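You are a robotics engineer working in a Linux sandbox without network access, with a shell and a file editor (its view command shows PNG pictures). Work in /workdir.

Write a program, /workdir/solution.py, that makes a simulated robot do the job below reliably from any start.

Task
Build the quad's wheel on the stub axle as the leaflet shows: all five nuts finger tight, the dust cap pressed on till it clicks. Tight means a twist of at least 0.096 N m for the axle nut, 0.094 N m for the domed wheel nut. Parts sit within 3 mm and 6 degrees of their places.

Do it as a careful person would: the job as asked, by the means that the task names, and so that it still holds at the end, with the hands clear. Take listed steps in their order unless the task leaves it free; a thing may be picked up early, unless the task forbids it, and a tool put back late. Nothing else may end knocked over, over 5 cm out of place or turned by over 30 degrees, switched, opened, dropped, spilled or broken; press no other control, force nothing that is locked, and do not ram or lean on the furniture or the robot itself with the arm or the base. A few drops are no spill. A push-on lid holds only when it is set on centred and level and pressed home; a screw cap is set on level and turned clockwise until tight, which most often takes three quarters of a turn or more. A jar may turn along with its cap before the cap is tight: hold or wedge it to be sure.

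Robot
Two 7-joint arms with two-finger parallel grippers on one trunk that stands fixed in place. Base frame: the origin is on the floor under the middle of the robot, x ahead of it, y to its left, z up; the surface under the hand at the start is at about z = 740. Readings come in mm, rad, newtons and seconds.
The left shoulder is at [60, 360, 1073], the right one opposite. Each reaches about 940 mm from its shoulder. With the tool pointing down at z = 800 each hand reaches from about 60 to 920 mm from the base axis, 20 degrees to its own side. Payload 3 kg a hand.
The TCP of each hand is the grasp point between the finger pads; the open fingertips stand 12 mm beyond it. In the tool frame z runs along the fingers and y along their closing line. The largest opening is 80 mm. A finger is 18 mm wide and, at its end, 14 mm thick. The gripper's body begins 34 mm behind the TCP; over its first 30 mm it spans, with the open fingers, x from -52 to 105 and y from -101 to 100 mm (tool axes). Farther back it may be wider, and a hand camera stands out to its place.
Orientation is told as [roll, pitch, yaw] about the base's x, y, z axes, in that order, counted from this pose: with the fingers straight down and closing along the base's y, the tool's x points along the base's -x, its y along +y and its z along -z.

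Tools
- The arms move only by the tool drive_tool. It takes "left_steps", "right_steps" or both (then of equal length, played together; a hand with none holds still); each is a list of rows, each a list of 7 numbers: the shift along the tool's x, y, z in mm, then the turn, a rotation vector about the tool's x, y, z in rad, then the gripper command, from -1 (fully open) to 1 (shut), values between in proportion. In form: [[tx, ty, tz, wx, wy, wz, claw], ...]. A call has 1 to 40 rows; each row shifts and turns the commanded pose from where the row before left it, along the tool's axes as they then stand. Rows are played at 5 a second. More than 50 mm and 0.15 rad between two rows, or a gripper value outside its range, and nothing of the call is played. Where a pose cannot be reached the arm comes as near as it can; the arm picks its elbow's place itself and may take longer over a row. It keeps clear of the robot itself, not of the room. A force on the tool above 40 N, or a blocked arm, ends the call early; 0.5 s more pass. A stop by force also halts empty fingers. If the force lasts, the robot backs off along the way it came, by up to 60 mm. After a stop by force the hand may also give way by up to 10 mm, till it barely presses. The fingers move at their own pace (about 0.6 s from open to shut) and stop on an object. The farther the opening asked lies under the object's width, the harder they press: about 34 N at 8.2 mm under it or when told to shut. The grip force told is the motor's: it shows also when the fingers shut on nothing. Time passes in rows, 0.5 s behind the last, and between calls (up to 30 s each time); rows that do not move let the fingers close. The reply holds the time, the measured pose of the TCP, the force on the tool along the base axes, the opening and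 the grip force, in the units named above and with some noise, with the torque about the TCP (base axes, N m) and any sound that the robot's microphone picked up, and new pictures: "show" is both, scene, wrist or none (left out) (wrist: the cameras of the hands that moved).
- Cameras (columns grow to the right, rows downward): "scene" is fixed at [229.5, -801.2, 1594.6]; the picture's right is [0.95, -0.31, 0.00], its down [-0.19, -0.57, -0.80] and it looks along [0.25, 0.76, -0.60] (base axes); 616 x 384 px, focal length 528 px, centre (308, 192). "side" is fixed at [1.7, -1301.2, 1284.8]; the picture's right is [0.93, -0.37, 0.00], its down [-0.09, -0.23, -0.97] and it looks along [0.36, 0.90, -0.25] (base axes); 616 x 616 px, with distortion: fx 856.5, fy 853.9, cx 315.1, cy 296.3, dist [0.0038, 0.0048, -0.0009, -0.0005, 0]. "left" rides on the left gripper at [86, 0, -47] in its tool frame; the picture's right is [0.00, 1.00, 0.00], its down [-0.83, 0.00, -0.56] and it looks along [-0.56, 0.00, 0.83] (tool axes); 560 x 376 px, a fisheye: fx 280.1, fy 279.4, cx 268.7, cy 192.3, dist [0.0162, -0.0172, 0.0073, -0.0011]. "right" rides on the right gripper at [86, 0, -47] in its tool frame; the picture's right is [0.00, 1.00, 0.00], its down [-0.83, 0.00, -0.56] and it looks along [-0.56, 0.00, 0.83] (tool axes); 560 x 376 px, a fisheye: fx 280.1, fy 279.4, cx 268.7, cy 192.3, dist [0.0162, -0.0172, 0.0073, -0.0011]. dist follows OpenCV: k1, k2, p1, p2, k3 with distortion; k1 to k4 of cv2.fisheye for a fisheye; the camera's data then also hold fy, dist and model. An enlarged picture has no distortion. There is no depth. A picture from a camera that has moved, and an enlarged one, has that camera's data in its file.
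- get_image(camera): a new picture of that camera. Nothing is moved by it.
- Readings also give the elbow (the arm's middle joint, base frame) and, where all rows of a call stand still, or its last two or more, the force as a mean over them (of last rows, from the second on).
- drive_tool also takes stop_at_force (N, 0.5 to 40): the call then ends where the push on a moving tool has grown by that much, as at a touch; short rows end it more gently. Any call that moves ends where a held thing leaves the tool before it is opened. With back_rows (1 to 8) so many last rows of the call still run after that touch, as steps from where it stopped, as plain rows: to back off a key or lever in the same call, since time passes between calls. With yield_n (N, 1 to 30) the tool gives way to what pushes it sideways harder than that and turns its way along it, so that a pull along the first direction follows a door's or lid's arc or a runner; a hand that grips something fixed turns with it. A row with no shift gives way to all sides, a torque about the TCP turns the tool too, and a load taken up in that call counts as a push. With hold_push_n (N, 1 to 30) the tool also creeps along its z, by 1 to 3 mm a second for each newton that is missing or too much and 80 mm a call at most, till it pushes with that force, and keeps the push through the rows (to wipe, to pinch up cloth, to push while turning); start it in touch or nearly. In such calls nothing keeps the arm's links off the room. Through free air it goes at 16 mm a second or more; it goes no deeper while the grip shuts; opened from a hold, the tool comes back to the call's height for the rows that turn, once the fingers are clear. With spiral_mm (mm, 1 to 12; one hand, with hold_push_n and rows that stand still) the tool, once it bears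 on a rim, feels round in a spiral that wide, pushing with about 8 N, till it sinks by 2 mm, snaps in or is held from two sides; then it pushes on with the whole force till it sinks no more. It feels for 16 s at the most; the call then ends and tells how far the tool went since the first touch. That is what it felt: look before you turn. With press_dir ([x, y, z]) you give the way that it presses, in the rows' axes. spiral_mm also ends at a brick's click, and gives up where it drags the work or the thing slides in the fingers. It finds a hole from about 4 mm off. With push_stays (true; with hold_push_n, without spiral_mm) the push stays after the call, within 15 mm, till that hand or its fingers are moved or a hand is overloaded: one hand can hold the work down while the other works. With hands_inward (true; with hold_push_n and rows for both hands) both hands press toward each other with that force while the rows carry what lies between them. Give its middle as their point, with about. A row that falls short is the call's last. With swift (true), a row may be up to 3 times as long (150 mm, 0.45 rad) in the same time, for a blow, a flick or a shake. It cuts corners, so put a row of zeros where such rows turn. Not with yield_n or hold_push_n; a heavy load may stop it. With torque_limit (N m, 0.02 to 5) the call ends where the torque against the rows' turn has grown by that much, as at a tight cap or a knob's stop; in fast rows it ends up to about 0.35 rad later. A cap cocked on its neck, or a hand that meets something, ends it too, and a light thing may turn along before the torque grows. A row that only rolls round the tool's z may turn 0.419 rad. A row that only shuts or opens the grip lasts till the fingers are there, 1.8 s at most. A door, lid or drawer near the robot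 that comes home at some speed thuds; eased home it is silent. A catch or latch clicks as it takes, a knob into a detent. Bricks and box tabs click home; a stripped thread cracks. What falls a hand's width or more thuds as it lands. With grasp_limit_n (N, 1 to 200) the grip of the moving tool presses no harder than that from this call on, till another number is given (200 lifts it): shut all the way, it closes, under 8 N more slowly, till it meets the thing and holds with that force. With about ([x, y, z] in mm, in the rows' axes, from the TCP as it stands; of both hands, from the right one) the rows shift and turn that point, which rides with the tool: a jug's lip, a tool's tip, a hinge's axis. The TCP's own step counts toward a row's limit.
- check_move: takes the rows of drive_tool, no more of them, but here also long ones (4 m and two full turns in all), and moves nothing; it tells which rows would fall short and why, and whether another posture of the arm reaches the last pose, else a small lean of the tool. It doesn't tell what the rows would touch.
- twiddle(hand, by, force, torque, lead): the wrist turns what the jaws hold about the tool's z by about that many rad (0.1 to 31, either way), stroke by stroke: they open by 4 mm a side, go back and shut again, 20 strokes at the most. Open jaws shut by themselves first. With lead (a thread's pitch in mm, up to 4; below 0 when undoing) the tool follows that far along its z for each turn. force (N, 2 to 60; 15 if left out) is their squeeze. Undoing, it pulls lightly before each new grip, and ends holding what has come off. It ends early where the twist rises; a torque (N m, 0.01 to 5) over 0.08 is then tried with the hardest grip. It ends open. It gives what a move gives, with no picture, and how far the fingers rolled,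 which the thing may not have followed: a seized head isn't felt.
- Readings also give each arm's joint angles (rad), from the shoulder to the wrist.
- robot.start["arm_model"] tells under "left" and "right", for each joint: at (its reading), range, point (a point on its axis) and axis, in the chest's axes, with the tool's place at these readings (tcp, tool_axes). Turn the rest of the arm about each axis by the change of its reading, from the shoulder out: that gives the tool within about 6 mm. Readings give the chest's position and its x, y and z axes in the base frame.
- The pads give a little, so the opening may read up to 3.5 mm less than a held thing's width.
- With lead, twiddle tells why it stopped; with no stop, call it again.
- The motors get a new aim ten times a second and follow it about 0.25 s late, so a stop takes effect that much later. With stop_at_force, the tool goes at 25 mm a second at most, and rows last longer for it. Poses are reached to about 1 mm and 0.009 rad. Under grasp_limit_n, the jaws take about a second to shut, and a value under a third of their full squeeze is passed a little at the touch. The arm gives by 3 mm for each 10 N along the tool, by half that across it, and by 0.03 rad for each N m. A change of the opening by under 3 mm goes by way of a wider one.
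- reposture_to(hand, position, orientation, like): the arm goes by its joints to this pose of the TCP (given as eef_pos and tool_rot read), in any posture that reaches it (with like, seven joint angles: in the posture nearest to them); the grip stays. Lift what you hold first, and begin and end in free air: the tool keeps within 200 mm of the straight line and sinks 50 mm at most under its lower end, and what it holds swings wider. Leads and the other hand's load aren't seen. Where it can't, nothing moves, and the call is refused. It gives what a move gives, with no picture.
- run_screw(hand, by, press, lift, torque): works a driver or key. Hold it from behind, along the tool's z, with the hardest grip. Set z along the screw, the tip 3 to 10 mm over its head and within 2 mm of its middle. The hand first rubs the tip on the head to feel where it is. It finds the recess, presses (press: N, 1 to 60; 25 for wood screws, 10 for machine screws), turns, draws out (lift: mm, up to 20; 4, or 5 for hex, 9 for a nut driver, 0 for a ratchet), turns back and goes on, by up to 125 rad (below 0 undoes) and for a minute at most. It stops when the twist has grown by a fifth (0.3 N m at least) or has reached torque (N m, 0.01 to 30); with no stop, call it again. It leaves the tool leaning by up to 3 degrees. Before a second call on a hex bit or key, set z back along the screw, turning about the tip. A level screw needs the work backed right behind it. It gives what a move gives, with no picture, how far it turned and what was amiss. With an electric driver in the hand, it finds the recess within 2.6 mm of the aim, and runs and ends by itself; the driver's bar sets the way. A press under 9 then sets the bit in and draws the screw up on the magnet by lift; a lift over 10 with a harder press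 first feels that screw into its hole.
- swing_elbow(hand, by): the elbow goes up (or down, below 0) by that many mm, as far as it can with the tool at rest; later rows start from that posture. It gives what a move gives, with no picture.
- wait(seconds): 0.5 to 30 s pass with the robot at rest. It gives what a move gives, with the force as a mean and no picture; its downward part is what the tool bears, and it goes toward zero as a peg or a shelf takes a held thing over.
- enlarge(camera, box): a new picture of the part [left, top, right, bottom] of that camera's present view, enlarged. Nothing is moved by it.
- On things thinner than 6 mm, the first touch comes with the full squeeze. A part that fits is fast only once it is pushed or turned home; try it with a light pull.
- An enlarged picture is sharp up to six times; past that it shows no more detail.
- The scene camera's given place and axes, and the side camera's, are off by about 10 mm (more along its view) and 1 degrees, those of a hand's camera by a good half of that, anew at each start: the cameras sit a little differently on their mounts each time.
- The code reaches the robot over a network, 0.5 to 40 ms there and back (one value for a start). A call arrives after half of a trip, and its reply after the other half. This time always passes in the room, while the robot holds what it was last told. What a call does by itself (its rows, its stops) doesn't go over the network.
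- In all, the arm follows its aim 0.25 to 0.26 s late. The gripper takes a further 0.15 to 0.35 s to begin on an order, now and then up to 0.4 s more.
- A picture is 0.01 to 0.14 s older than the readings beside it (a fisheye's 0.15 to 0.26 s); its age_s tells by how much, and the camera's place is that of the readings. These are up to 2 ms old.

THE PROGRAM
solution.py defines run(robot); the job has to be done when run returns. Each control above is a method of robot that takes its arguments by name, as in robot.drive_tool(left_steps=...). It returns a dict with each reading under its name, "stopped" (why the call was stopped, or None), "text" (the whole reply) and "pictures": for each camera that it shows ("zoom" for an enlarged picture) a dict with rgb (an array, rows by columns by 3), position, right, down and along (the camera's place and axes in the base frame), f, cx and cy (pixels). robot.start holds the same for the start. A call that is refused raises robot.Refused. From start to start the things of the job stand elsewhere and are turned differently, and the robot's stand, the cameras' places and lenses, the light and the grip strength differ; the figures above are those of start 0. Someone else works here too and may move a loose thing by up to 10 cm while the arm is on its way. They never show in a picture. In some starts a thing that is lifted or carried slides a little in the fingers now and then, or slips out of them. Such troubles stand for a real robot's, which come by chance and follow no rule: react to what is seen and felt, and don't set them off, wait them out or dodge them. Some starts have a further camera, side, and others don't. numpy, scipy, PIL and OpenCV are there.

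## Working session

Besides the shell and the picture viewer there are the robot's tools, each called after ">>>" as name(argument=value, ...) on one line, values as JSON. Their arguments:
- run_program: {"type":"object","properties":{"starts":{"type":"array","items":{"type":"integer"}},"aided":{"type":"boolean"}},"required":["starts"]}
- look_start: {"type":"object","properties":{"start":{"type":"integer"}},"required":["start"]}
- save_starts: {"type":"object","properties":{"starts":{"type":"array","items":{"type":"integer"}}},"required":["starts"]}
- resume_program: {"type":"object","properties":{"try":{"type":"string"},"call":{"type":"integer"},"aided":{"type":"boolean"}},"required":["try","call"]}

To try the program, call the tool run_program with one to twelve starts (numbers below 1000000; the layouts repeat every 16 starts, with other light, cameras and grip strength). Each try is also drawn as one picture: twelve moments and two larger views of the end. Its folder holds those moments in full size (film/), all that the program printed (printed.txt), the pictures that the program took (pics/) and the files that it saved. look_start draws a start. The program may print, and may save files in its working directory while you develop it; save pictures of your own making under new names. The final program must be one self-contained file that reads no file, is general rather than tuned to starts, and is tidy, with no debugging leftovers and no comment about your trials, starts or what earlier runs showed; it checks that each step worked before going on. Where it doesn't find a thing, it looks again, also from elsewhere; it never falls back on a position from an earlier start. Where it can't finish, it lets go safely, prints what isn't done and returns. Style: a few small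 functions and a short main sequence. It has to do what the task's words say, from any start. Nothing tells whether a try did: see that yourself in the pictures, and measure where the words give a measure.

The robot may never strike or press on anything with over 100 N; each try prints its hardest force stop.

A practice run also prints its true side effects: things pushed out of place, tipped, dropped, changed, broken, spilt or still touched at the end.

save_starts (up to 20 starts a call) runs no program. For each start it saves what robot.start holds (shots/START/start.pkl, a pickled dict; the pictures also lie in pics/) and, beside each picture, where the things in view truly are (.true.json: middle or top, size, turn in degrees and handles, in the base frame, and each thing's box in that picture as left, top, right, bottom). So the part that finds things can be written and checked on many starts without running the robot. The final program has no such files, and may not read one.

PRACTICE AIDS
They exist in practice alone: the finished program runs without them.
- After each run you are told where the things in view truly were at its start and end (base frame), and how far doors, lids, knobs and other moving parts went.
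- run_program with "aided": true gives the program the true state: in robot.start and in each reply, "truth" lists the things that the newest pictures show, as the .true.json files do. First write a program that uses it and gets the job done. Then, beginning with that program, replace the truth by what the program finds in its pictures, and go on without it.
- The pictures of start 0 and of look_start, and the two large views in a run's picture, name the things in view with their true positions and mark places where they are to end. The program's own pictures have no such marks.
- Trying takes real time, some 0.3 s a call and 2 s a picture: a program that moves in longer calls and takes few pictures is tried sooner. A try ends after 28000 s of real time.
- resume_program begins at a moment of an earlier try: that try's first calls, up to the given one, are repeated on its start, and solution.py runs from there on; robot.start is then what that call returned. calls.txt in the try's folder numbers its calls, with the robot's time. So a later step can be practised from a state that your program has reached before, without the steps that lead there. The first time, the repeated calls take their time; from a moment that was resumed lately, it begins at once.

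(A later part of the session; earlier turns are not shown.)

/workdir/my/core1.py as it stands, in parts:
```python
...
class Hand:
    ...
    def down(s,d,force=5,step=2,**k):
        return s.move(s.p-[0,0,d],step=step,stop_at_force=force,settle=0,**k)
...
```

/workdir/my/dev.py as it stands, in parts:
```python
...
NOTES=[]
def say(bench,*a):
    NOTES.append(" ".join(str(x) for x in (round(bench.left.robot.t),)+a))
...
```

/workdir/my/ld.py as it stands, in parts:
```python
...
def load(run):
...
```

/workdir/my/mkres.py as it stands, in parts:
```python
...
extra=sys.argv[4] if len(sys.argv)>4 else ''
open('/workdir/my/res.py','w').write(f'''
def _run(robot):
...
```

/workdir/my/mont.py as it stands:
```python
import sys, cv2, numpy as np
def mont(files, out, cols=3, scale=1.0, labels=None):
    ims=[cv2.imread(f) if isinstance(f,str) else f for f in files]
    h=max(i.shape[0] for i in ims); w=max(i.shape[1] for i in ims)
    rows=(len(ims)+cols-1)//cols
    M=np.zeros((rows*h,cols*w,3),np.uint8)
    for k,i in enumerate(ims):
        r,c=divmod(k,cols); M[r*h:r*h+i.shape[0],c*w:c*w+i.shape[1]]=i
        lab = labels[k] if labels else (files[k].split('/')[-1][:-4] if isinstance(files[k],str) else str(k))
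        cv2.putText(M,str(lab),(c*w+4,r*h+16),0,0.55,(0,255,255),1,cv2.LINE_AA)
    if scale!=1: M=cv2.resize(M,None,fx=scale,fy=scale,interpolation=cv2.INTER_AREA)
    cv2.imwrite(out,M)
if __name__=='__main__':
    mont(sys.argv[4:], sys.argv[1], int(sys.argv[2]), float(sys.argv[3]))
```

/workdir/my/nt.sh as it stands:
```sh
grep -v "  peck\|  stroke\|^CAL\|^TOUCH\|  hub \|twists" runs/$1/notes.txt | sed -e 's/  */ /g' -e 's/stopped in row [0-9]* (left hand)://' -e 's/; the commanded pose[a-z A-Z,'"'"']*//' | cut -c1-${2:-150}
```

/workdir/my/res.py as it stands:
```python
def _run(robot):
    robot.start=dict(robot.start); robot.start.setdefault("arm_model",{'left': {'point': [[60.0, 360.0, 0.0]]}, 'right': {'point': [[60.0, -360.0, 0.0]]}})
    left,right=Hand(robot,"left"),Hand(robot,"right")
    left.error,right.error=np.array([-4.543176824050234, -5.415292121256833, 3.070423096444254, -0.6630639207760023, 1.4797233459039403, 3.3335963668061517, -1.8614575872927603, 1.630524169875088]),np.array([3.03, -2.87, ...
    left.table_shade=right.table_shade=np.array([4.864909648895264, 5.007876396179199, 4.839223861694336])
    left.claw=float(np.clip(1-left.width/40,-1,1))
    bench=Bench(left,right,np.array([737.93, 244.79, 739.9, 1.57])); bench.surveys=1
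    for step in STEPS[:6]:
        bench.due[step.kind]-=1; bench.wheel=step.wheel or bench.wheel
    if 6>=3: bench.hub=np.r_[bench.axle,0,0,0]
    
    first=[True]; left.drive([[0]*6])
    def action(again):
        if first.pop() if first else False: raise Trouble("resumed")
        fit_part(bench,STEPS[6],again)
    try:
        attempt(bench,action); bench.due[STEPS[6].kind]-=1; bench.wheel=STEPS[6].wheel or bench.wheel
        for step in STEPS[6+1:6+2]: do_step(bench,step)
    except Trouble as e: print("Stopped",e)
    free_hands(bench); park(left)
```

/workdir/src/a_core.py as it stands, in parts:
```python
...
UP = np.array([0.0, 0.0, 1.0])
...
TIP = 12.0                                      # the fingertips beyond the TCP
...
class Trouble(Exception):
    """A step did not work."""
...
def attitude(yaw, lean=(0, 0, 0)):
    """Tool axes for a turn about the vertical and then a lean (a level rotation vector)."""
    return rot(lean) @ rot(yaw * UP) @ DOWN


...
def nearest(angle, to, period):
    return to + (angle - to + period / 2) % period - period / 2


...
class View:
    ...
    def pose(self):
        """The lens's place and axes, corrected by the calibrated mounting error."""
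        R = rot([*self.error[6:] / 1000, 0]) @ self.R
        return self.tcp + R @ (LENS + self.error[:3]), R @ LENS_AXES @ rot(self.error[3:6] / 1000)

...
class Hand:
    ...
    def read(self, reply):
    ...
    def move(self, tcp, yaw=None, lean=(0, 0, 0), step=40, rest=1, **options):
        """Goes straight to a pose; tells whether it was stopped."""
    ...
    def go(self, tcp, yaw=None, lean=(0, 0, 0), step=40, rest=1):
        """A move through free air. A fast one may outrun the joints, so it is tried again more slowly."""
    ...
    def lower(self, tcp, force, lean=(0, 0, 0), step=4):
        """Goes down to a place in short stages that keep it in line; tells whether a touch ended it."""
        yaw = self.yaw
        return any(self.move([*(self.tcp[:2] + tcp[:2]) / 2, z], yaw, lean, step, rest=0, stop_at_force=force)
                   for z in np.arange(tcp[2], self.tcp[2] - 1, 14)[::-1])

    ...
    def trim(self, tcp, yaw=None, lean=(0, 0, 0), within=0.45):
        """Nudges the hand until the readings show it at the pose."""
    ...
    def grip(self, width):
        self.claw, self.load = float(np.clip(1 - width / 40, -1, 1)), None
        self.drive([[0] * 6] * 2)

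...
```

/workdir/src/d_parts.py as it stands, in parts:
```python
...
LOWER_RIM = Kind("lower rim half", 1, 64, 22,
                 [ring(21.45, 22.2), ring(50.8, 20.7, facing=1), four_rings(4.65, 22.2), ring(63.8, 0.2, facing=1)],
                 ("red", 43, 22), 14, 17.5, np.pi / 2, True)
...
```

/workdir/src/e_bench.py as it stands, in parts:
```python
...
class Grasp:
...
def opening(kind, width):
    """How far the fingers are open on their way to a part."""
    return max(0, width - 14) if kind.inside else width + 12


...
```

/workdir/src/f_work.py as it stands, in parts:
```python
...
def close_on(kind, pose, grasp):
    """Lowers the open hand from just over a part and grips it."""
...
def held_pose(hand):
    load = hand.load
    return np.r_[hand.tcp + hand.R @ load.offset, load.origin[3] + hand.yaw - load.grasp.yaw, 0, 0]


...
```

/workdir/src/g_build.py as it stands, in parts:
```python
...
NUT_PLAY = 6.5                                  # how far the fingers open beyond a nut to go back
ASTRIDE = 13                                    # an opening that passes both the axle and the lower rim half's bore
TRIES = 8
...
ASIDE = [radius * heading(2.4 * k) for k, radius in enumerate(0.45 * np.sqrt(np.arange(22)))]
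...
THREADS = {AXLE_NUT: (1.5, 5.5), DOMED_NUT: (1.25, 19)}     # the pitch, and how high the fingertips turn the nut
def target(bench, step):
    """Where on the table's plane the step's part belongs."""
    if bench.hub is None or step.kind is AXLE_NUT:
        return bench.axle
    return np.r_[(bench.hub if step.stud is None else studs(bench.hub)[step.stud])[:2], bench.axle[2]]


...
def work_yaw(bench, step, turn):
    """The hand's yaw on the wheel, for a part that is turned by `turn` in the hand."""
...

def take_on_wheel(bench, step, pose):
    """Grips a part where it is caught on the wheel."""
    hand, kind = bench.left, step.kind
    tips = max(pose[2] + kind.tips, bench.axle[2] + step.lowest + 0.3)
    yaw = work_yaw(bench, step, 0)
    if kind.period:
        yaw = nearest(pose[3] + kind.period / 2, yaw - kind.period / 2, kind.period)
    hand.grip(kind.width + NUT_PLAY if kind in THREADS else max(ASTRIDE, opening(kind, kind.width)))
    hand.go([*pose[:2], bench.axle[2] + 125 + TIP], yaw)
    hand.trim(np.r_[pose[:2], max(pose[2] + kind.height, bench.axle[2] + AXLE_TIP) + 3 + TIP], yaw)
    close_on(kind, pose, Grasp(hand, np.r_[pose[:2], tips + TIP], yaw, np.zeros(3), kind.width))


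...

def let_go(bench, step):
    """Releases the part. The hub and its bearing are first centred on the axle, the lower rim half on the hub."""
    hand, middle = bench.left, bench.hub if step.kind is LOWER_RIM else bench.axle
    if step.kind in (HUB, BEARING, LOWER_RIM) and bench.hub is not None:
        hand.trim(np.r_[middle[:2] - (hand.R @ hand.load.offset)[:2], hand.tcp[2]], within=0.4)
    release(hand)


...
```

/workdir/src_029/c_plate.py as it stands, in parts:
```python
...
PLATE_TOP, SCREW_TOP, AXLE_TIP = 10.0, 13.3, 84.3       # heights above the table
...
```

```bash
cd /workdir; sh my/nt.sh 033_start59 260 | head -20; cat my/cc.py; cd my; python3 cc.py 033_start59 795 835 | cut -c1-250
```

```text
722 TROUBLE resumed [737. 244.2 873.7]
756 survey: missing ['lower rim half'] []
775 inspect lower rim half [ 0.62 0.4 -1.21] 0.32 True [('rim half', [736.0, 244.0], 61.0, -52.0, 180), ('axle nut', [738.0, 245.0], 68.0, 6.0, 0)]
782 inspect lower rim half [-2.37 -0.01 17.25] 0.93 True [('rim half', [736.0, 244.0], 61.0, -52.0, 180), ('axle nut', [738.0, 245.0], 68.0, 6.0, 0)]
804 TROUBLE the fingers met something on their way to the lower rim half  the force on the tool changed by as much as was asked[736.3 244. 835.6]
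839 survey: missing ['lower rim half'] []
856 inspect lower rim half [ 0.33 0.17 -0.9 ] 0.32 True [('rim half', [736.0, 244.0], 61.0, -52.0, 180), ('axle nut', [738.0, 245.0], 68.0, 6.0, 0)]
862 inspect lower rim half [-2.21 0.27 17.07] 0.93 True [('rim half', [736.0, 244.0], 61.0, -52.0, 180), ('axle nut', [738.0, 245.0], 68.0, 6.0, 0)]
884 TROUBLE the fingers met something on their way to the lower rim half  the force on the tool changed by as much as was asked[735.5 244. 835.5]
923 survey: missing ['lower rim half'] []
938 inspect lower rim half [-0.16 0.16 -0.89] 0.3 True [('rim half', [736.0, 244.0], 61.0, -52.0, 180), ('axle nut', [738.0, 245.0], 68.0, 6.0, 0)]
944 inspect lower rim half [-1.89 0.01 17.1 ] 0.93 True [('rim half', [736.0, 244.0], 61.0, -52.0, 180), ('axle nut', [738.0, 245.0], 68.0, 6.0, 0)]
967 TROUBLE the fingers met something on their way to the lower rim half  the force on the tool changed by as much as was asked[736.6 244.1 835.6]
1005 survey: missing ['lower rim half'] []
1024 inspect lower rim half [ 0.12 0.48 -1.3 ] 0.32 True [('rim half', [736.0, 244.0], 61.0, -52.0, 180), ('axle nut', [738.0, 245.0], 68.0, 6.0, 0)]
1030 inspect lower rim half [-1.96 -0.04 17.2 ] 0.91 True [('rim half', [736.0, 244.0], 61.0, -52.0, 180), ('axle nut', [738.0, 245.0], 68.0, 6.0, 0)]
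1052 TROUBLE the fingers met something on their way to the lower rim half  the force on the tool changed by as much as was asked[736.9 244.1 835.6]
1087 survey: missing ['lower rim half'] []
1105 inspect lower rim half [-0.52 -0.03 -0.46] 0.32 True [('rim half', [736.0, 244.0], 61.0, -52.0, 180), ('axle nut', [738.0, 245.0], 68.0, 6.0, 0)]
1111 inspect lower rim half [-1.87 0.03 16.78] 0.93 True [('rim half', [736.0, 244.0], 61.0, -52.0, 180), ('axle nut', [738.0, 245.0], 68.0, 6.0, 0)]
import pickle,sys,numpy as np
np.set_printoptions(precision=1,suppress=True,linewidth=200)
C=pickle.load(open(f'/workdir/runs/{sys.argv[1]}/calls.pkl','rb')); t0,t1=float(sys.argv[2]),float(sys.argv[3]); st=int(sys.argv[4]) if len(sys.argv)>4 else 1
for i,(k,a,tag,r,ex) in enumerate(C):
    if t0<=r.get('t',-1)<=t1 and i%st==0:
        side='right' if 'right_steps' in a or a.get('hand')=='right' else 'left'
        s=a.get(side+'_steps'); o={x:y for x,y in a.items() if 'steps' not in x}
        print(f"{r['t']:.1f}",side[0],(s[0],s[1][:6],round(s[1][6]/s[0],2)) if s else k,o or '',np.array(r[side+'_eef_pos'])-[0,0,752],np.round(r[side+'_tool_rot'],2).tolist(),'w',r[side+'_width'],'g',r[side+'_gripper_force'],'F',r[side+'_ft_force'],'T',r[side+'_wrist_torque'][2],ex[:110])
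796.6 l (2, [0.0, 0.0, 0.0, 0.0, 0.0, 0.0], 0.68)  [796.7 249.9 137.6] [-0.0, 0.0, -1.04] w 12.9 g 0.1 F [0.1, 0.6, -0.6] T -0.01 
799.5 l (12, [-12.3, -54.8, 12.83, -0.0, -0.0, 1.43], 0.67)  [737.  243.6 124.3] [0.0, 0.0, -2.47] w 12.9 g 0.0 F [-0.2, -1.8, -0.1] T -0.01 
800.4 l (2, [-0.47, -0.74, 24.11, 0.0, -0.0, 0.0], 0.68)  [736.1 243.3 100.8] [0.0, -0.0, -2.47] w 12.9 g 0.1 F [0.1, -0.1, 0.0] T -0.02 
801.3 l (2, [0.13, -0.5, 8.84, 0.0, 0.0, 0.0], 0.68)  [735.  244.8  92.1] [0.0, -0.0, -2.47] w 12.9 g 0.1 F [-0.8, 0.6, 0.7] T 0.03 
802.2 l (2, [0.07, 0.72, 3.19, 0.0, 0.0, 0.0], 0.68)  [734.9 243.6  88.8] [0.0, -0.0, -2.47] w 12.9 g 0.0 F [-0.5, -1.0, 0.9] T 0.01 
803.1 l (2, [0.6, 0.16, 1.04, 0.0, 0.0, 0.0], 0.68)  [736.1 244.   87.5] [-0.0, 0.01, -2.48] w 12.9 g 0.0 F [0.0, -0.4, -0.7] T 0.01 
804.2 l (2, [-0.18, -0.08, 7.6, -0.0, -0.01, -0.0], 0.68) {'stop_at_force': 5} [736.3 244.   83.6] [0.0, 0.0, -2.48] w 12.9 g 0.1 F [-0.3, -1.0, 1.2] T -0.03 stopped in row 2 (left hand): the force on the tool changed by as much as was asked; the com
806.0 l (6, [0.16, 0.0, -79.3, -0.0, -0.0, -0.0], 0.67)  [736.7 244.  163.6] [0.0, 0.0, -2.48] w 12.9 g 0.0 F [0.4, -0.5, -0.6] T 0.01 
807.9 l (2, [0.0, 0.0, 0.0, 0.0, 0.0, 0.0], -1.0)  [736.6 244.  163.5] [0.0, 0.0, -2.48] w 80.2 g 0.1 F [0.0, -0.1, 0.9] T -0.03 
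811.6 l reposture_to {'hand': 'left', 'position': [737.93, 244.79, 1019.9], 'orientation': [0.0, 0.0, -0.1680731141385265], 'like': [0.1680731141385265, 0.4723561903269029, 0.0, 1.5414844574318791, 0.0, 1.127752005831011, 0.0]} [738.2 244.6 267.9] [0
816.7 l reposture_to {'hand': 'left', 'position': [828.4700619568724, 430.68821887251437, 1002.6317931860997], 'orientation': [2.220446049250313e-16, 0.5980000000000003, -3.049595162984536], 'like': [-0.09199749060525657, 0.5364948301727428, 0.0, 1.7
817.7 l (2, [0.0, 0.0, 0.0, 0.0, 0.0, 0.0], -1.0)  [829.1 430.5 250.5] [0.0, 0.6, -3.05] w 80.2 g 0.0 F [-1.0, -0.3, -0.3] T 0.0 
819.0 l reposture_to {'hand': 'left', 'position': [828.8001085263006, 241.57700064358738, 1002.6317931860997], 'orientation': [-2.220446049250313e-16, 0.5980000000000003, 2.9889923230043793], 'like': [0.15260033058541408, 0.5541861043848074, 0.0, 1.6
820.0 l (2, [0.0, 0.0, 0.0, 0.0, 0.0, 0.0], -1.0)  [828.8 241.8 250.6] [-0.0, 0.6, 2.99] w 80.2 g 0.2 F [0.0, 0.1, 0.0] T 0.03 
821.2 l reposture_to {'hand': 'left', 'position': [831.4725328592515, 51.366764385436895, 1002.6317931860996], 'orientation': [0.0, 0.5979999999999999, 2.7612156735922113], 'like': [0.38037697999758213, 0.7243138270154036, 0.0, 1.3980758544457932, 0.
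822.2 l (2, [0.0, 0.0, 0.0, 0.0, 0.0, 0.0], -1.0)  [832.3  51.2 250.4] [0.0, 0.6, 2.76] w 80.2 g 0.0 F [-0.5, 0.6, 0.7] T 0.04 
823.5 l reposture_to {'hand': 'left', 'position': [781.5799700276584, -106.20666690971166, 983.2008108459336], 'orientation': [4.440892098500626e-16, 0.8500000000000001, 2.5681023907230727], 'like': [0.573490262866721, 0.8410109477417814, 0.0, 1.3851
824.4 l (2, [0.0, 0.0, 0.0, 0.0, 0.0, 0.0], -1.0)  [ 781.8 -106.9  231.5] [-0.0, 0.84, 2.57] w 80.2 g 0.1 F [0.0, -0.2, 0.2] T -0.02 
826.0 l reposture_to {'hand': 'left', 'position': [619.5045720615551, -135.60845500065295, 1002.6317931860997], 'orientation': [-2.220446049250313e-16, 0.5980000000000003, 2.4167907919768075], 'like': [0.724801861612986, 0.4683188460907477, 0.0, 1.82
826.9 l (2, [0.0, 0.0, 0.0, 0.0, 0.0, 0.0], -1.0)  [ 620.  -135.5  250.8] [0.0, 0.6, 2.42] w 80.2 g 0.1 F [0.5, 0.1, 0.3] T 0.02 
828.5 l reposture_to {'hand': 'left', 'position': [613.7789091367034, 56.25398805978108, 1002.6317931860996], 'orientation': [-2.220446049250313e-16, 0.5979999999999999, 2.6401057399981394], 'like': [0.5014869135916535, 0.17367367538435208, 0.0, 2.28
829.4 l (2, [0.0, 0.0, 0.0, 0.0, 0.0, 0.0], -1.0)  [614.1  56.4 250.7] [0.0, 0.6, 2.64] w 80.2 g 0.0 F [0.2, -0.4, -0.5] T 0.02 
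830.7 l reposture_to {'hand': 'left', 'position': [609.2420055437717, 244.0024828145895, 1002.6317931860997], 'orientation': [2.220446049250313e-16, 0.5979999999999999, 2.933767452115008], 'like': [0.20782520147478512, -0.0014922426312183878, 0.0, 2.
831.6 l (2, [0.0, 0.0, 0.0, 0.0, 0.0, 0.0], -1.0)  [609.6 244.  250.6] [0.0, 0.6, 2.93] w 80.2 g 0.0 F [0.0, -0.2, 1.4] T -0.02 
833.0 l reposture_to {'hand': 'left', 'position': [608.6342332376234, 429.18680928847965, 1002.6317931860997], 'orientation': [2.220446049250313e-16, 0.5979999999999999, -3.0157659821227583], 'like': [-0.12582667146703427, -0.02285399717103831, 0.0, 
833.9 l (2, [0.0, 0.0, 0.0, 0.0, 0.0, 0.0], -1.0)  [608.6 429.4 250.9] [0.0, 0.6, -3.01] w 80.2 g 0.1 F [0.7, 0.6, -0.2] T -0.02 
```

```bash
cd /workdir; grep -n "^60[0-9] \|^69[0-9] \|^7[0-3][0-9] " runs/030_start59/notes.txt | cut -c1-220; cd my; python3 cc.py 030_start59 700 722 | cut -c1-250; grep -h "inspect lower rim" ../runs/02[2-9]*/notes.txt ../runs/030*/notes.txt | cut -c1-75 | head -40
```

```text
60:608   hub [ 0.01  0.21 26.71] 3 0.62
61:608 inspect axle nut [-0.18  0.19 -0.89] 0.98 True [('heel hub', [738.0, 245.0], 28.0, 138.0, 0), ('axle nut', [738.0, 245.0], 68.0, 6.0, 0)]
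62:608 ferry domed nut [731.46 357.65] to [596.93 361.79] gap 11.0
66:691 hover lower rim half  left [776.75  73.32 739.9 ] [-0.18 -0.47  0.07] 0.96 lean 0.00
67:708 held lower rim half [ 0.07 -0.29  0.  ] -0.02 0.92 w 16.2 [738.72 245.41 103.  ] [([739.0, 246.0], 103.0, 180)]
68:716 sunk [-0.42 -0.59  0.2 ] [-1.2  0.2  2.2]
69:722   hub [ 0.37 -0.01 26.74] 87 0.45
70:722 inspect lower rim half [ 0.09  0.25 -1.39] 0.34 True [('rim half', [739.0, 245.0], 61.0, -52.0, 180), ('axle nut', [738.0, 245.0], 68.0, 6.0, 0)]
71:728   hub [ 0.11 -0.22 26.75] 82 0.51
72:728 inspect lower rim half [ 0.12  0.71 17.31] 0.97 True [('rim half', [739.0, 245.0], 61.0, -52.0, 180), ('axle nut', [738.0, 245.0], 68.0, 6.0, 0)]
73:728 TROUBLE the lower rim half is not on its seat  [786.6 280.9 889.1]
701.9 l (2, [0.0, 0.0, 0.0, 0.0, 0.0, 0.0], 0.35)  [776.4  73.3  17.3] [0.0, 0.0, -0.57] w 15.5 g 0.0 F [-0.2, -0.1, 0.3] T 0.02 
702.8 l (2, [0.03, 0.04, -10.0, 0.0, -0.0, 0.0], 0.35)  [776.5  73.5  25.9] [0.0, 0.0, -0.57] w 15.5 g 0.0 F [-0.4, -0.2, -2.7] T -0.01 
704.1 l (4, [0.48, 0.39, -96.4, 0.0, -0.0, -0.0], 0.35)  [776.7  73.3 123.3] [0.0, 0.0, -0.57] w 15.9 g 0.0 F [0.2, -0.5, -2.5] T -0.02 
705.8 l (6, [113.5, 134.03, 1.51, 0.0, -0.0, -0.21], 0.35)  [737.2 244.6 122.7] [-0.0, 0.0, -0.35] w 16.0 g 0.1 F [0.3, 0.4, -3.0] T 0.01 
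707.9 l (8, [-0.38, 0.27, 0.4, -0.0, -0.0, -0.75], 0.35)  [738.3 245.3 120.4] [-0.0, -0.0, 0.4] w 16.2 g 0.0 F [-0.1, 0.2, -2.0] T -0.02 
709.1 l (3, [0.84, -0.11, 14.1, -0.0, 0.0, 0.0], 0.35)  [737.4 245.  105.7] [-0.0, -0.0, 0.4] w 16.2 g 0.1 F [0.1, -0.2, -2.5] T 0.01 
712.6 l (15, [-0.04, -0.09, 14.4, -0.0, 0.0, -0.0], 0.35) {'stop_at_force': 3.5} [737.9 244.6  91.7] [0.0, 0.0, 0.4] w 16.2 g 0.1 F [-0.3, -0.5, -2.9] T -0.03 
716.2 l (15, [0.05, 0.14, 14.4, 0.0, -0.0, -0.0], 0.35) {'stop_at_force': 3.5} [737.1 244.3  78.5] [-0.0, -0.0, 0.4] w 16.3 g 0.1 F [-1.2, 0.2, 2.2] T -0.02 
717.5 l (2, [0.0, 0.0, 0.0, 0.0, 0.0, 0.0], 0.74)  [737.1 244.4  78.6] [0.0, -0.0, 0.4] w 9.8 g 0.1 F [-0.6, 1.5, 2.3] T 0.01 
718.6 l (3, [-0.13, -0.0, -44.3, -0.0, -0.0, -0.0], 0.74)  [736.5 243.9 121.8] [0.0, -0.0, 0.4] w 9.9 g 0.0 F [0.0, -0.6, -0.4] T -0.01 
720.1 l (5, [-26.77, -54.7, -16.04, -0.0, 0.0, -0.0], 0.74)  [782.8 204.6 138.5] [-0.0, -0.0, 0.4] w 9.9 g 0.0 F [-0.6, 0.0, -1.0] T 0.02 
721.9 l (6, [0.82, 109.48, 0.45, -0.0, 0.0, -0.0], 0.74)  [740.6 304.9 136.1] [0.0, 0.0, 0.4] w 9.9 g 0.0 F [0.0, 0.2, -0.5] T 0.01 
815 inspect lower rim half [0.23 0.04 0.18] 0.67 [('rim half', [538.0, 245.
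697 inspect lower rim half [ 0.8  -0.48 -0.13] 0.75 [('rim half', [589.0, 2
942 inspect lower rim half [-0.17 -0.82  0.4 ] 0.77 [('rim half', [688.0, 1
550 inspect lower rim half [0.01 0.17 0.52] 0.69 True [('rim half', [638.0,
544 inspect lower rim half [ 0.35 -0.01 -0.33] 0.76 True [('rim half', [688
740 inspect lower rim half [ 0.19 -1.14 -0.06] 0.65 True [('rim half', [688
585 inspect lower rim half [-0.49 -0.03 -0.16] 0.76 True [('rim half', [738
667 inspect lower rim half [-0.35 -0.56  0.24] 0.7 True [('rim half', [688.
722 inspect lower rim half [ 0.09  0.25 -1.39] 0.34 True [('rim half', [739
728 inspect lower rim half [ 0.12  0.71 17.31] 0.97 True [('rim half', [739
796 inspect lower rim half [ 0.34  0.33 -1.11] 0.34 True [('rim half', [739
803 inspect lower rim half [ 0.22  1.21 17.54] 0.96 True [('rim half', [739
886 inspect lower rim half [ 0.18  0.29 -1.71] 0.37 True [('rim half', [739
893 inspect lower rim half [ 0.21  1.17 17.14] 0.95 True [('rim half', [739
977 inspect lower rim half [ 0.11  0.25 -0.7 ] 0.34 True [('rim half', [739
984 inspect lower rim half [ 0.9   1.06 16.95] 0.95 True [('rim half', [739
1067 inspect lower rim half [ 0.48  0.37 -0.99] 0.34 True [('rim half', [73
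1073 inspect lower rim half [ 1.15  0.99 17.67] 0.93 True [('rim half', [73
1155 inspect lower rim half [ 0.26  0.44 -1.36] 0.32 True [('rim half', [73
1162 inspect lower rim half [ 0.07  0.89 17.51] 0.95 True [('rim half', [73
```

```bash
cd /workdir; for r in runs/02[5-9]* runs/030*; do grep -h -B1 "inspect lower rim" $r/notes.txt | head -2 | cut -c1-190; grep -h -A4 "held lower rim" $r/notes.txt | grep "held\|sunk\|peck" | cut -c1-150; done; grep -n "  hub" runs/033_start59/notes.txt | head
```

```text
815   hub [-0.16 -0.44 27.5 ] 0 0.81
815 inspect lower rim half [0.23 0.04 0.18] 0.67 [('rim half', [538.0, 245.0], 43.0, -44.0, 180), ('axle nut', [538.0, 245.0], 68.0, 62.0, 0)]
801 held lower rim half [-0.39 -0.08 -0.  ] -0.01 0.83 w 15.0 [537.96 244.23 103.4 ] [([538.0, 244.0], 103.0, 180)]
809 sunk [ 0.08 -0.63  0.2 ] [ 1.  -0.2 -0.7]
697   hub [-0.13  0.44 27.49] 1 0.91
697 inspect lower rim half [ 0.8  -0.48 -0.13] 0.75 [('rim half', [589.0, 295.0], 43.0, -45.0, 180), ('axle nut', [588.0, 295.0], 68.0, -51.0, 0)]
681 held lower rim half [-0.74  0.14 -0.  ] 0.01 0.82 w 16.4 [587.92 296.02 103.1 ] [([588.0, 296.0], 103.0, 180)]
690 sunk [ 0.71 -0.25  0.9 ] [-0.3 -0.1 -0.8]
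942   hub [ 0.22 -0.1  27.59] 6 0.93
942 inspect lower rim half [-0.17 -0.82  0.4 ] 0.77 [('rim half', [688.0, 194.0], 43.0, -129.0, 180), ('axle nut', [688.0, 195.0], 68.0, 1.0, 0)]
926 held lower rim half [0.73 0.04 0.  ] -0.01 0.89 w 14.1 [687.85 195.5  105.2 ] [([688.0, 196.0], 105.0, 180)]
936 sunk [0.92 0.87 0.  ] [-0.8 -0.6 -0.8]
550   hub [-0.35  0.19 27.93] 89 0.67
550 inspect lower rim half [0.01 0.17 0.52] 0.69 True [('rim half', [638.0, 245.0], 43.0, -47.0, 180), ('axle nut', [638.0, 245.0], 68.0, -175.0, 0)]
534 held lower rim half [0.85 0.22 0.  ] -0.01 0.87 w 15.1 [637.86 244.28 104.3 ] [([637.0, 244.0], 104.0, 179)]
543 sunk [0.44 0.14 0.  ] [-0.4 -1.  -1.1]
544   hub [-0.48 -0.79 27.37] 1 0.69
544 inspect lower rim half [ 0.35 -0.01 -0.33] 0.76 True [('rim half', [688.0, 244.0], 43.0, -42.0, 180), ('axle nut', [688.0, 245.0], 68.0, -173.0, 0)]
529 held lower rim half [ 0.8  -0.34 -0.  ] 0.01 0.97 w 14.7 [688.75 245.09 103.8 ] [([688.0, 245.0], 104.0, 180)]
538 sunk [-0.38  0.39  0.2 ] [-0.8  0.6  0.2]
740   hub [-0.32  0.48 27.61] 90 0.64
740 inspect lower rim half [ 0.19 -1.14 -0.06] 0.65 True [('rim half', [688.0, 194.0], 43.0, -43.0, 180), ('axle nut', [688.0, 195.0], 69.0, -57.0, 0)]
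725 held lower rim half [0.17 0.04 0.  ] 0.02 0.84 w 14.2 [686.56 193.6  103.8 ] [([686.0, 194.0], 103.0, 180)]
734 sunk [0.21 0.81 0.6 ] [-2.3  1.1  1.8]
585   hub [ 0.25 -0.06 27.39] 1 0.67
585 inspect lower rim half [-0.49 -0.03 -0.16] 0.76 True [('rim half', [738.0, 245.0], 43.0, -44.0, 180), ('axle nut', [738.0, 245.0], 68.0, -117.0, 0)]
570 held lower rim half [ 0.36  0.2  -0.  ] 0.02 0.91 w 16.2 [741.6  244.89 104.5 ] [([742.0, 245.0], 103.0, 179)]
579 sunk [ 0.41 -0.03 -0.2 ] [-0.3  0.9 -1. ]
667   hub [-0.42 -0.66 27.85] 0 0.63
667 inspect lower rim half [-0.35 -0.56  0.24] 0.7 True [('rim half', [688.0, 195.0], 43.0, -45.0, 180), ('axle nut', [688.0, 195.0], 69.0, 1.0, 0)]
652 held lower rim half [-0.14  0.09 -0.  ] 0.01 0.98 w 15.3 [688.6  195.84 104.2 ] [([689.0, 196.0], 104.0, 180)]
661 sunk [-0.59 -0.44  0.  ] [-0.7  0.5  0.8]
722   hub [ 0.37 -0.01 26.74] 87 0.45
722 inspect lower rim half [ 0.09  0.25 -1.39] 0.34 True [('rim half', [739.0, 245.0], 61.0, -52.0, 180), ('axle nut', [738.0, 245.0], 68.0, 6.0, 0)]
708 held lower rim half [ 0.07 -0.29  0.  ] -0.02 0.92 w 16.2 [738.72 245.41 103.  ] [([739.0, 246.0], 103.0, 180)]
716 sunk [-0.42 -0.59  0.2 ] [-1.2  0.2  2.2]
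3:775   hub [ 0.76 -0.07 26.93] 83 0.48
5:782   hub [ 0.21 -0.8  26.89] -1 0.53
9:856   hub [ 0.43 -0.26 27.01] 83 0.46
11:862   hub [ 0.03 -1.02 26.67] 79 0.56
15:938   hub [ 0.62 -0.23 26.9 ] 83 0.47
17:944   hub [-0.01 -0.57 27.01] 89 0.55
21:1024   hub [ 0.6  -0.37 26.66] 83 0.46
23:1030   hub [ 0.1  -0.25 27.15] 0 0.51
27:1105   hub [ 0.51 -0.26 26.92] 83 0.48
29:1111   hub [ 0.01 -0.66 26.51] 89 0.56
```

```bash
cd /workdir; python3 - <<'EOF'
import pickle
L=pickle.load(open('runs/030_start59/log.pkl','rb'))
for e in L:
    if 600<e['t']<730 and e['truth']:
        print(round(e['t']),e['tag'],[(t['name'],t['centre'],t['yaw'],t['tilt']) for t in e['truth'] if ('rim' in t['name'] and t['tilt']>90) or 'hub' in t['name']])
EOF
grep "hover lower\|ferry lower" runs/030_start59/notes.txt
```

```text
606 wheel axle nut [('wheel hub', [738.0, 245.0, 794.0], 138.0, 0), ('red rim half', [831.0, 50.0, 751.0], -100.0, 180)]
608 wheel axle nut [('wheel hub', [738.0, 245.0, 794.0], 138.0, 0), ('red rim half', [831.0, 50.0, 751.0], -100.0, 180)]
622 hover domed nut [('wheel hub', [738.0, 245.0, 794.0], 138.0, 0), ('red rim half', [831.0, 50.0, 751.0], -100.0, 180)]
653 hover lower rim half [('wheel hub', [738.0, 245.0, 794.0], 138.0, 0), ('red rim half', [831.0, 50.0, 751.0], -100.0, 180)]
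691 hover lower rim half [('wheel hub', [738.0, 245.0, 794.0], 138.0, 0), ('red rim half', [777.0, 73.0, 751.0], -98.0, 180)]
708 held lower rim half [('wheel hub', [738.0, 245.0, 794.0], 138.0, 0), ('red rim half', [739.0, 246.0, 854.0], -43.0, 180)]
720 wheel lower rim half [('wheel hub', [738.0, 245.0, 794.0], 137.0, 0), ('red rim half', [739.0, 245.0, 812.0], -52.0, 180)]
722 wheel lower rim half [('wheel hub', [738.0, 245.0, 794.0], 137.0, 0), ('red rim half', [739.0, 245.0, 812.0], -52.0, 180)]
726 wheel lower rim half [('wheel hub', [738.0, 245.0, 794.0], 137.0, 0), ('red rim half', [739.0, 245.0, 812.0], -52.0, 180)]
728 wheel lower rim half [('wheel hub', [738.0, 245.0, 794.0], 137.0, 0), ('red rim half', [739.0, 245.0, 812.0], -52.0, 180)]
640 ferry lower rim half [831.21  49.68] to [776.93  73.79] gap 30.7
653 hover lower rim half  left [830.68  49.32 739.9 ] [-0.53 -0.36  0.02] 0.99 lean 0.30
691 hover lower rim half  left [776.75  73.32 739.9 ] [-0.18 -0.47  0.07] 0.96 lean 0.00
```

```bash
cd /workdir; cat my/sub.py; cat > my/e33.py <<'EOF'
import sys; sys.path.insert(0,'/workdir/my')
from sub import sub
G='/workdir/src/g_build.py'
src=open(G).read()
a=src.index('def take_on_wheel'); b=src.index('def let_go')
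src=src[:a]+'''def feel_down(hand, end, far_enough=-np.inf):
    """Lowers the hand to a place; where it catches on an edge, it lifts and tries aside. Tells whether it got down."""
    aim, edge, tries = end, np.inf, 0
    while hand.lower(aim - UP, 3.5, step=1) and hand.tcp[2] > end[2] + 2.2:
        NOTES.append(f"{hand.robot.t:.0f}   peck {hand.tcp - end} {hand.force}")  # dev
        if hand.tcp[2] < edge - 2.5:
            end, edge, tries = aim, hand.tcp[2], 0
        if tries == len(ASIDE) or tries >= 9 and hand.tcp[2] < far_enough:
            return hand.tcp[2] < far_enough
        aim, tries = end + ASIDE[tries], tries + 1
        hand.move([*aim[:2], hand.tcp[2] + 2], rest=0)
    return True


def take_on_wheel(bench, step, pose):
    """Grips a part where it is caught on the wheel."""
    hand, kind = bench.left, step.kind
    tcp = np.r_[pose[:2], max(pose[2] + kind.tips, bench.axle[2] + step.lowest + 0.3) + TIP]
    yaw = work_yaw(bench, step, 0)
    if kind is LOWER_RIM:                       # in its bore the fingers must have the axle midway between them
        yaw = nearest(np.arctan2(*(pose[:2] - bench.axle[:2])[::-1]), yaw, np.pi)
    elif kind.period:
        yaw = nearest(pose[3] + kind.period / 2, yaw - kind.period / 2, kind.period)
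    hand.grip(kind.width + NUT_PLAY if kind in THREADS else max(ASTRIDE, opening(kind, kind.width)))
    hand.go([*pose[:2], bench.axle[2] + 125 + TIP], yaw)
    hand.trim(np.r_[pose[:2], max(pose[2] + kind.height, bench.axle[2] + AXLE_TIP) + 3 + TIP], yaw)
    if not feel_down(hand, tcp + UP):
        raise Trouble(f"the fingers met something on their way to the {kind.name}")
    close_on(kind, pose, Grasp(hand, np.r_[hand.tcp[:2], tcp[2]] if kind.inside else tcp, yaw, np.zeros(3), kind.width))


def sink(bench, step):
    """Lowers the held part to its depth or, if it sticks, so far onto the axle that it will settle once let go."""
    hand = bench.left
    end = target(bench, step) + step.depth * UP - attitude(hand.yaw) @ hand.load.offset
    if not feel_down(hand, end, end[2] - step.depth + 60):
        raise Trouble(f"the {step.kind.name} did not go down")
    say(bench, "sunk", held_pose(hand)[:3] - target(bench, step) - step.depth * UP, hand.force)  # dev


'''+src[b:]
src=src.replace("ASTRIDE = 13                                    #","ASTRIDE = 11.3                                  #")
open(G,'w').write(src)
EOF
python3 my/e33.py; sed -i 's/^    first=\[True\]; /    global TRIES; TRIES=4; first=[True]; /' my/mkres.py; python3 my/mkres.py 030_start59 6 1; sh mk.sh my/res.py
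```

```text
def sub(f,a,b):
    f='/workdir/src/'+f if '/' not in f else f
    s=open(f).read(); assert s.count(a)==1,(f,a,s.count(a)); open(f,'w').write(s.replace(a,b))
```

>>> resume_program(try="030_start59", call=501, aided=true)

```text
start 59: the program ran to its end; ended at 912 s after 114 calls; force stops 0; side effects: none; picture: runs/034_start59/film.png
truly, at the start (base frame, mm): brass collar middle [842.0, 232.0, 744.0], turned -56.0 degrees; distance tube middle [831.0, 176.0, 750.0], turned 110.0 degrees; wheel bearing middle [572.0, -5.0, 745.0], turned 128.0 degrees; wheel bearing middle [584.0, 247.0, 745.0], turned 151.0 degrees; wheel hub middle [684.0, -63.0, 766.0], turned 130.0 degrees; red rim half middle [831.0, 50.0, 751.0], turned -100.0 degrees; red rim half middle [637.0, 126.0, 751.0], turned -177.0 degrees; knobbly tyre middle [739.0, 500.0, 769.0], turned -93.0 degrees; axle nut middle [528.0, 295.0, 745.0], turned -120.0 degrees; domed wheel nut middle [539.0, -105.0, 754.0], turned -65.0 degrees; domed wheel nut middle [731.0, 358.0, 754.0], turned -132.0 degrees; domed wheel nut middle [578.0, -119.0, 754.0], turned 33.0 degrees; domed wheel nut middle [791.0, -114.0, 754.0], turned -122.0 degrees; black dust cap middle [527.0, 136.0, 753.0], turned -22.0 degrees; brass brush holder middle [561.0, -162.0, 747.0], turned -10.0 degrees; brass brush holder middle [561.0, -217.0, 747.0], turned 10.0 degrees
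truly, at the end (base frame, mm): wheel bearing middle [738.0, 245.0, 803.0], turned 134.0 degrees; wheel hub middle [738.0, 246.0, 794.0], turned 134.0 degrees; red rim half middle [738.0, 245.0, 794.0], turned -44.0 degrees; red rim half middle [637.0, 126.0, 751.0], turned -177.0 degrees; knobbly tyre middle [739.0, 500.0, 769.0], turned -93.0 degrees; axle nut middle [738.0, 245.0, 813.0], turned 6.0 degrees; domed wheel nut middle [539.0, -105.0, 754.0], turned -65.0 degrees; domed wheel nut middle [598.0, 362.0, 754.0], turned -134.0 degrees; domed wheel nut middle [578.0, -119.0, 754.0], turned 33.0 degrees; domed wheel nut middle [791.0, -114.0, 754.0], turned -122.0 degrees; black dust cap middle [527.0, 136.0, 753.0], turned -22.0 degrees; motor bearing middle [558.0, -397.0, 745.0], turned -90.0 degrees; motor bearing middle [558.0, -332.0, 745.0], turned -90.0 degrees; black spacer middle [558.0, -522.0, 744.0], turned -90.0 degrees; black spacer middle [558.0, -572.0, 744.0], turned -90.0 degrees
Trying again: resumed.
t 911.5
```

```bash
cd /workdir; cut -c1-200 runs/034_start59/notes.txt; grep -n "def mont\|sys.argv" my/mont.py | head
```

```text
722 TROUBLE resumed  [737.  244.2 873.7]
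755 survey: missing ['lower rim half'] []
776   hub [ 0.78  0.02 26.72] 83 0.49
776 inspect lower rim half [-0.3   0.42 -0.64] 0.33 True [('rim half', [736.0, 244.0], 61.0, -52.0, 180), ('axle nut', [738.0, 245.0], 68.0, 6.0, 0)]
782   hub [ 0.14 -0.62 27.14] 89 0.57
782 inspect lower rim half [-2.37  0.01 17.5 ] 0.93 True [('rim half', [736.0, 244.0], 61.0, -52.0, 180), ('axle nut', [738.0, 245.0], 68.0, 6.0, 0)]
812   peck [ 0.1  -0.68  3.6 ] [ 0.2 -0.3  0. ]
844   hub [ 0.67 -0.14 26.63] 0 0.68
844 inspect lower rim half [-0.43 -0.31 -1.28] 0.59 False [('heel hub', [739.0, 245.0], 28.0, 135.0, 0), ('axle nut', [738.0, 245.0], 68.0, 6.0, 0)]
850   hub [ 0.89 -0.68 27.66] 89 0.66
850 inspect lower rim half [-0.11  0.47 -0.63] 0.77 False [('heel hub', [739.0, 245.0], 28.0, 135.0, 0), ('axle nut', [738.0, 245.0], 68.0, 6.0, 0)]
875 hover lower rim half  left [596.25 271.26 739.9 ] [-0.68 -0.53 -0.03] 0.93 lean 0.01
890 held lower rim half [ 0.58 -0.18 -0.  ] 0.03 0.99 w 16.0 [739.29 243.8  104.1 ] [([739.0, 244.0], 104.0, 180)]
898 sunk [-0.02  1.02  0.2 ] [-0.2  0.1  0.9]
906   hub [ 0.5   0.81 27.08] -1 0.66
906 inspect lower rim half [-0.16 -0.55 -0.22] 0.65 True [('rim half', [738.0, 245.0], 43.0, -44.0, 180), ('axle nut', [738.0, 245.0], 68.0, 6.0, 0)]
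2:def mont(files, out, cols=3, scale=1.0, labels=None):
14:    mont(sys.argv[4:], sys.argv[1], int(sys.argv[2]), float(sys.argv[3]))
```

```bash
cd /workdir; grep -H "slipped\|has slid" runs/*/notes.txt | cut -c1-170; grep -c "hover" runs/0[2-3]*/notes.txt | tr '\n' ' '
```

```text
runs/022_start8/notes.txt:133 TROUBLE the brass collar slipped out of the fingers heard: thud
runs/024_start1/notes.txt:148 TROUBLE the brass collar slipped out of the fingers stopped in row 3 (left hand): the held thing left the tool; the commanded pose is now th
runs/025_start1/notes.txt:458 TROUBLE the wheel hub slipped out of the fingers stopped in row 4 (left hand): the held thing left the tool; the commanded pose is now the m
runs/025_start1/notes.txt:635 TROUBLE the axle nut has slid in the fingers  [537.6 245.5 862.9]
runs/025_start3/notes.txt:472 TROUBLE the domed nut slipped out of the fingers  [ 360.2  420.4 1090. ]
runs/028_start29/notes.txt:459 TROUBLE the axle nut slipped out of the fingers  [621.8 320.6 863.4]
runs/028_start29/notes.txt:835 TROUBLE the domed nut slipped out of the fingers heard: thud [ 360.2  420.1 1090. ]
runs/030_start36/notes.txt:1414 TROUBLE the dust cap has slid in the fingers  [689.  195.3 867.2]
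runs/030_start55/notes.txt:350 TROUBLE the wheel hub slipped out of the fingers stopped in row 9 (left hand): the held thing left the tool; the commanded pose is now the 
runs/030_start59/notes.txt:217 TROUBLE the wheel bearing has slid in the fingers  [737.6 244.6 862.3]
runs/030_start59/notes.txt:255 TROUBLE the wheel bearing has slid in the fingers  [738.2 245.5 861.6]
runs/020_start0/notes.txt:0 runs/021_start0/notes.txt:5 runs/022_start13/notes.txt:0 runs/022_start2/notes.txt:10 runs/022_start3/notes.txt:0 runs/022_start8/notes.txt:6 runs/023_start13/notes.txt:0 runs/023_start2/notes.txt:0 runs/023_start3/notes.txt:0 runs/023_start8/notes.txt:0 runs/024_start1/notes.txt:1 runs/024_start12/notes.txt:1 runs/024_start6/notes.txt:1 runs/024_start9/notes.txt:2 runs/025_start1/notes.txt:20 runs/025_start12/notes.txt:18 runs/025_start3/notes.txt:18 runs/025_start8/notes.txt:6 runs/026_start0/notes.txt:0 runs/026_start14/notes.txt:0 runs/026_start6/notes.txt:0 runs/026_start9/notes.txt:0 runs/027_start10/notes.txt:3 runs/027_start4/notes.txt:4 runs/027_start5/notes.txt:2 runs/027_start7/notes.txt:2 runs/028_start18/notes.txt:17 runs/028_start23/notes.txt:14 runs/028_start27/notes.txt:14 runs/028_start29/notes.txt:23 runs/029_start15/notes.txt:10 runs/029_start39/notes.txt:13 runs/029_start43/notes.txt:4 runs/029_start45/notes.txt:10 runs/030_start31/notes.txt:18 runs/030_start36/notes.txt:21 runs/030_start55/notes.txt:6 runs/030_start59/notes.txt:13 runs/031_start55/notes.txt:0 runs/032_start55/notes.txt:1 runs/033_start59/notes.txt:0 runs/034_start59/notes.txt:1 
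```

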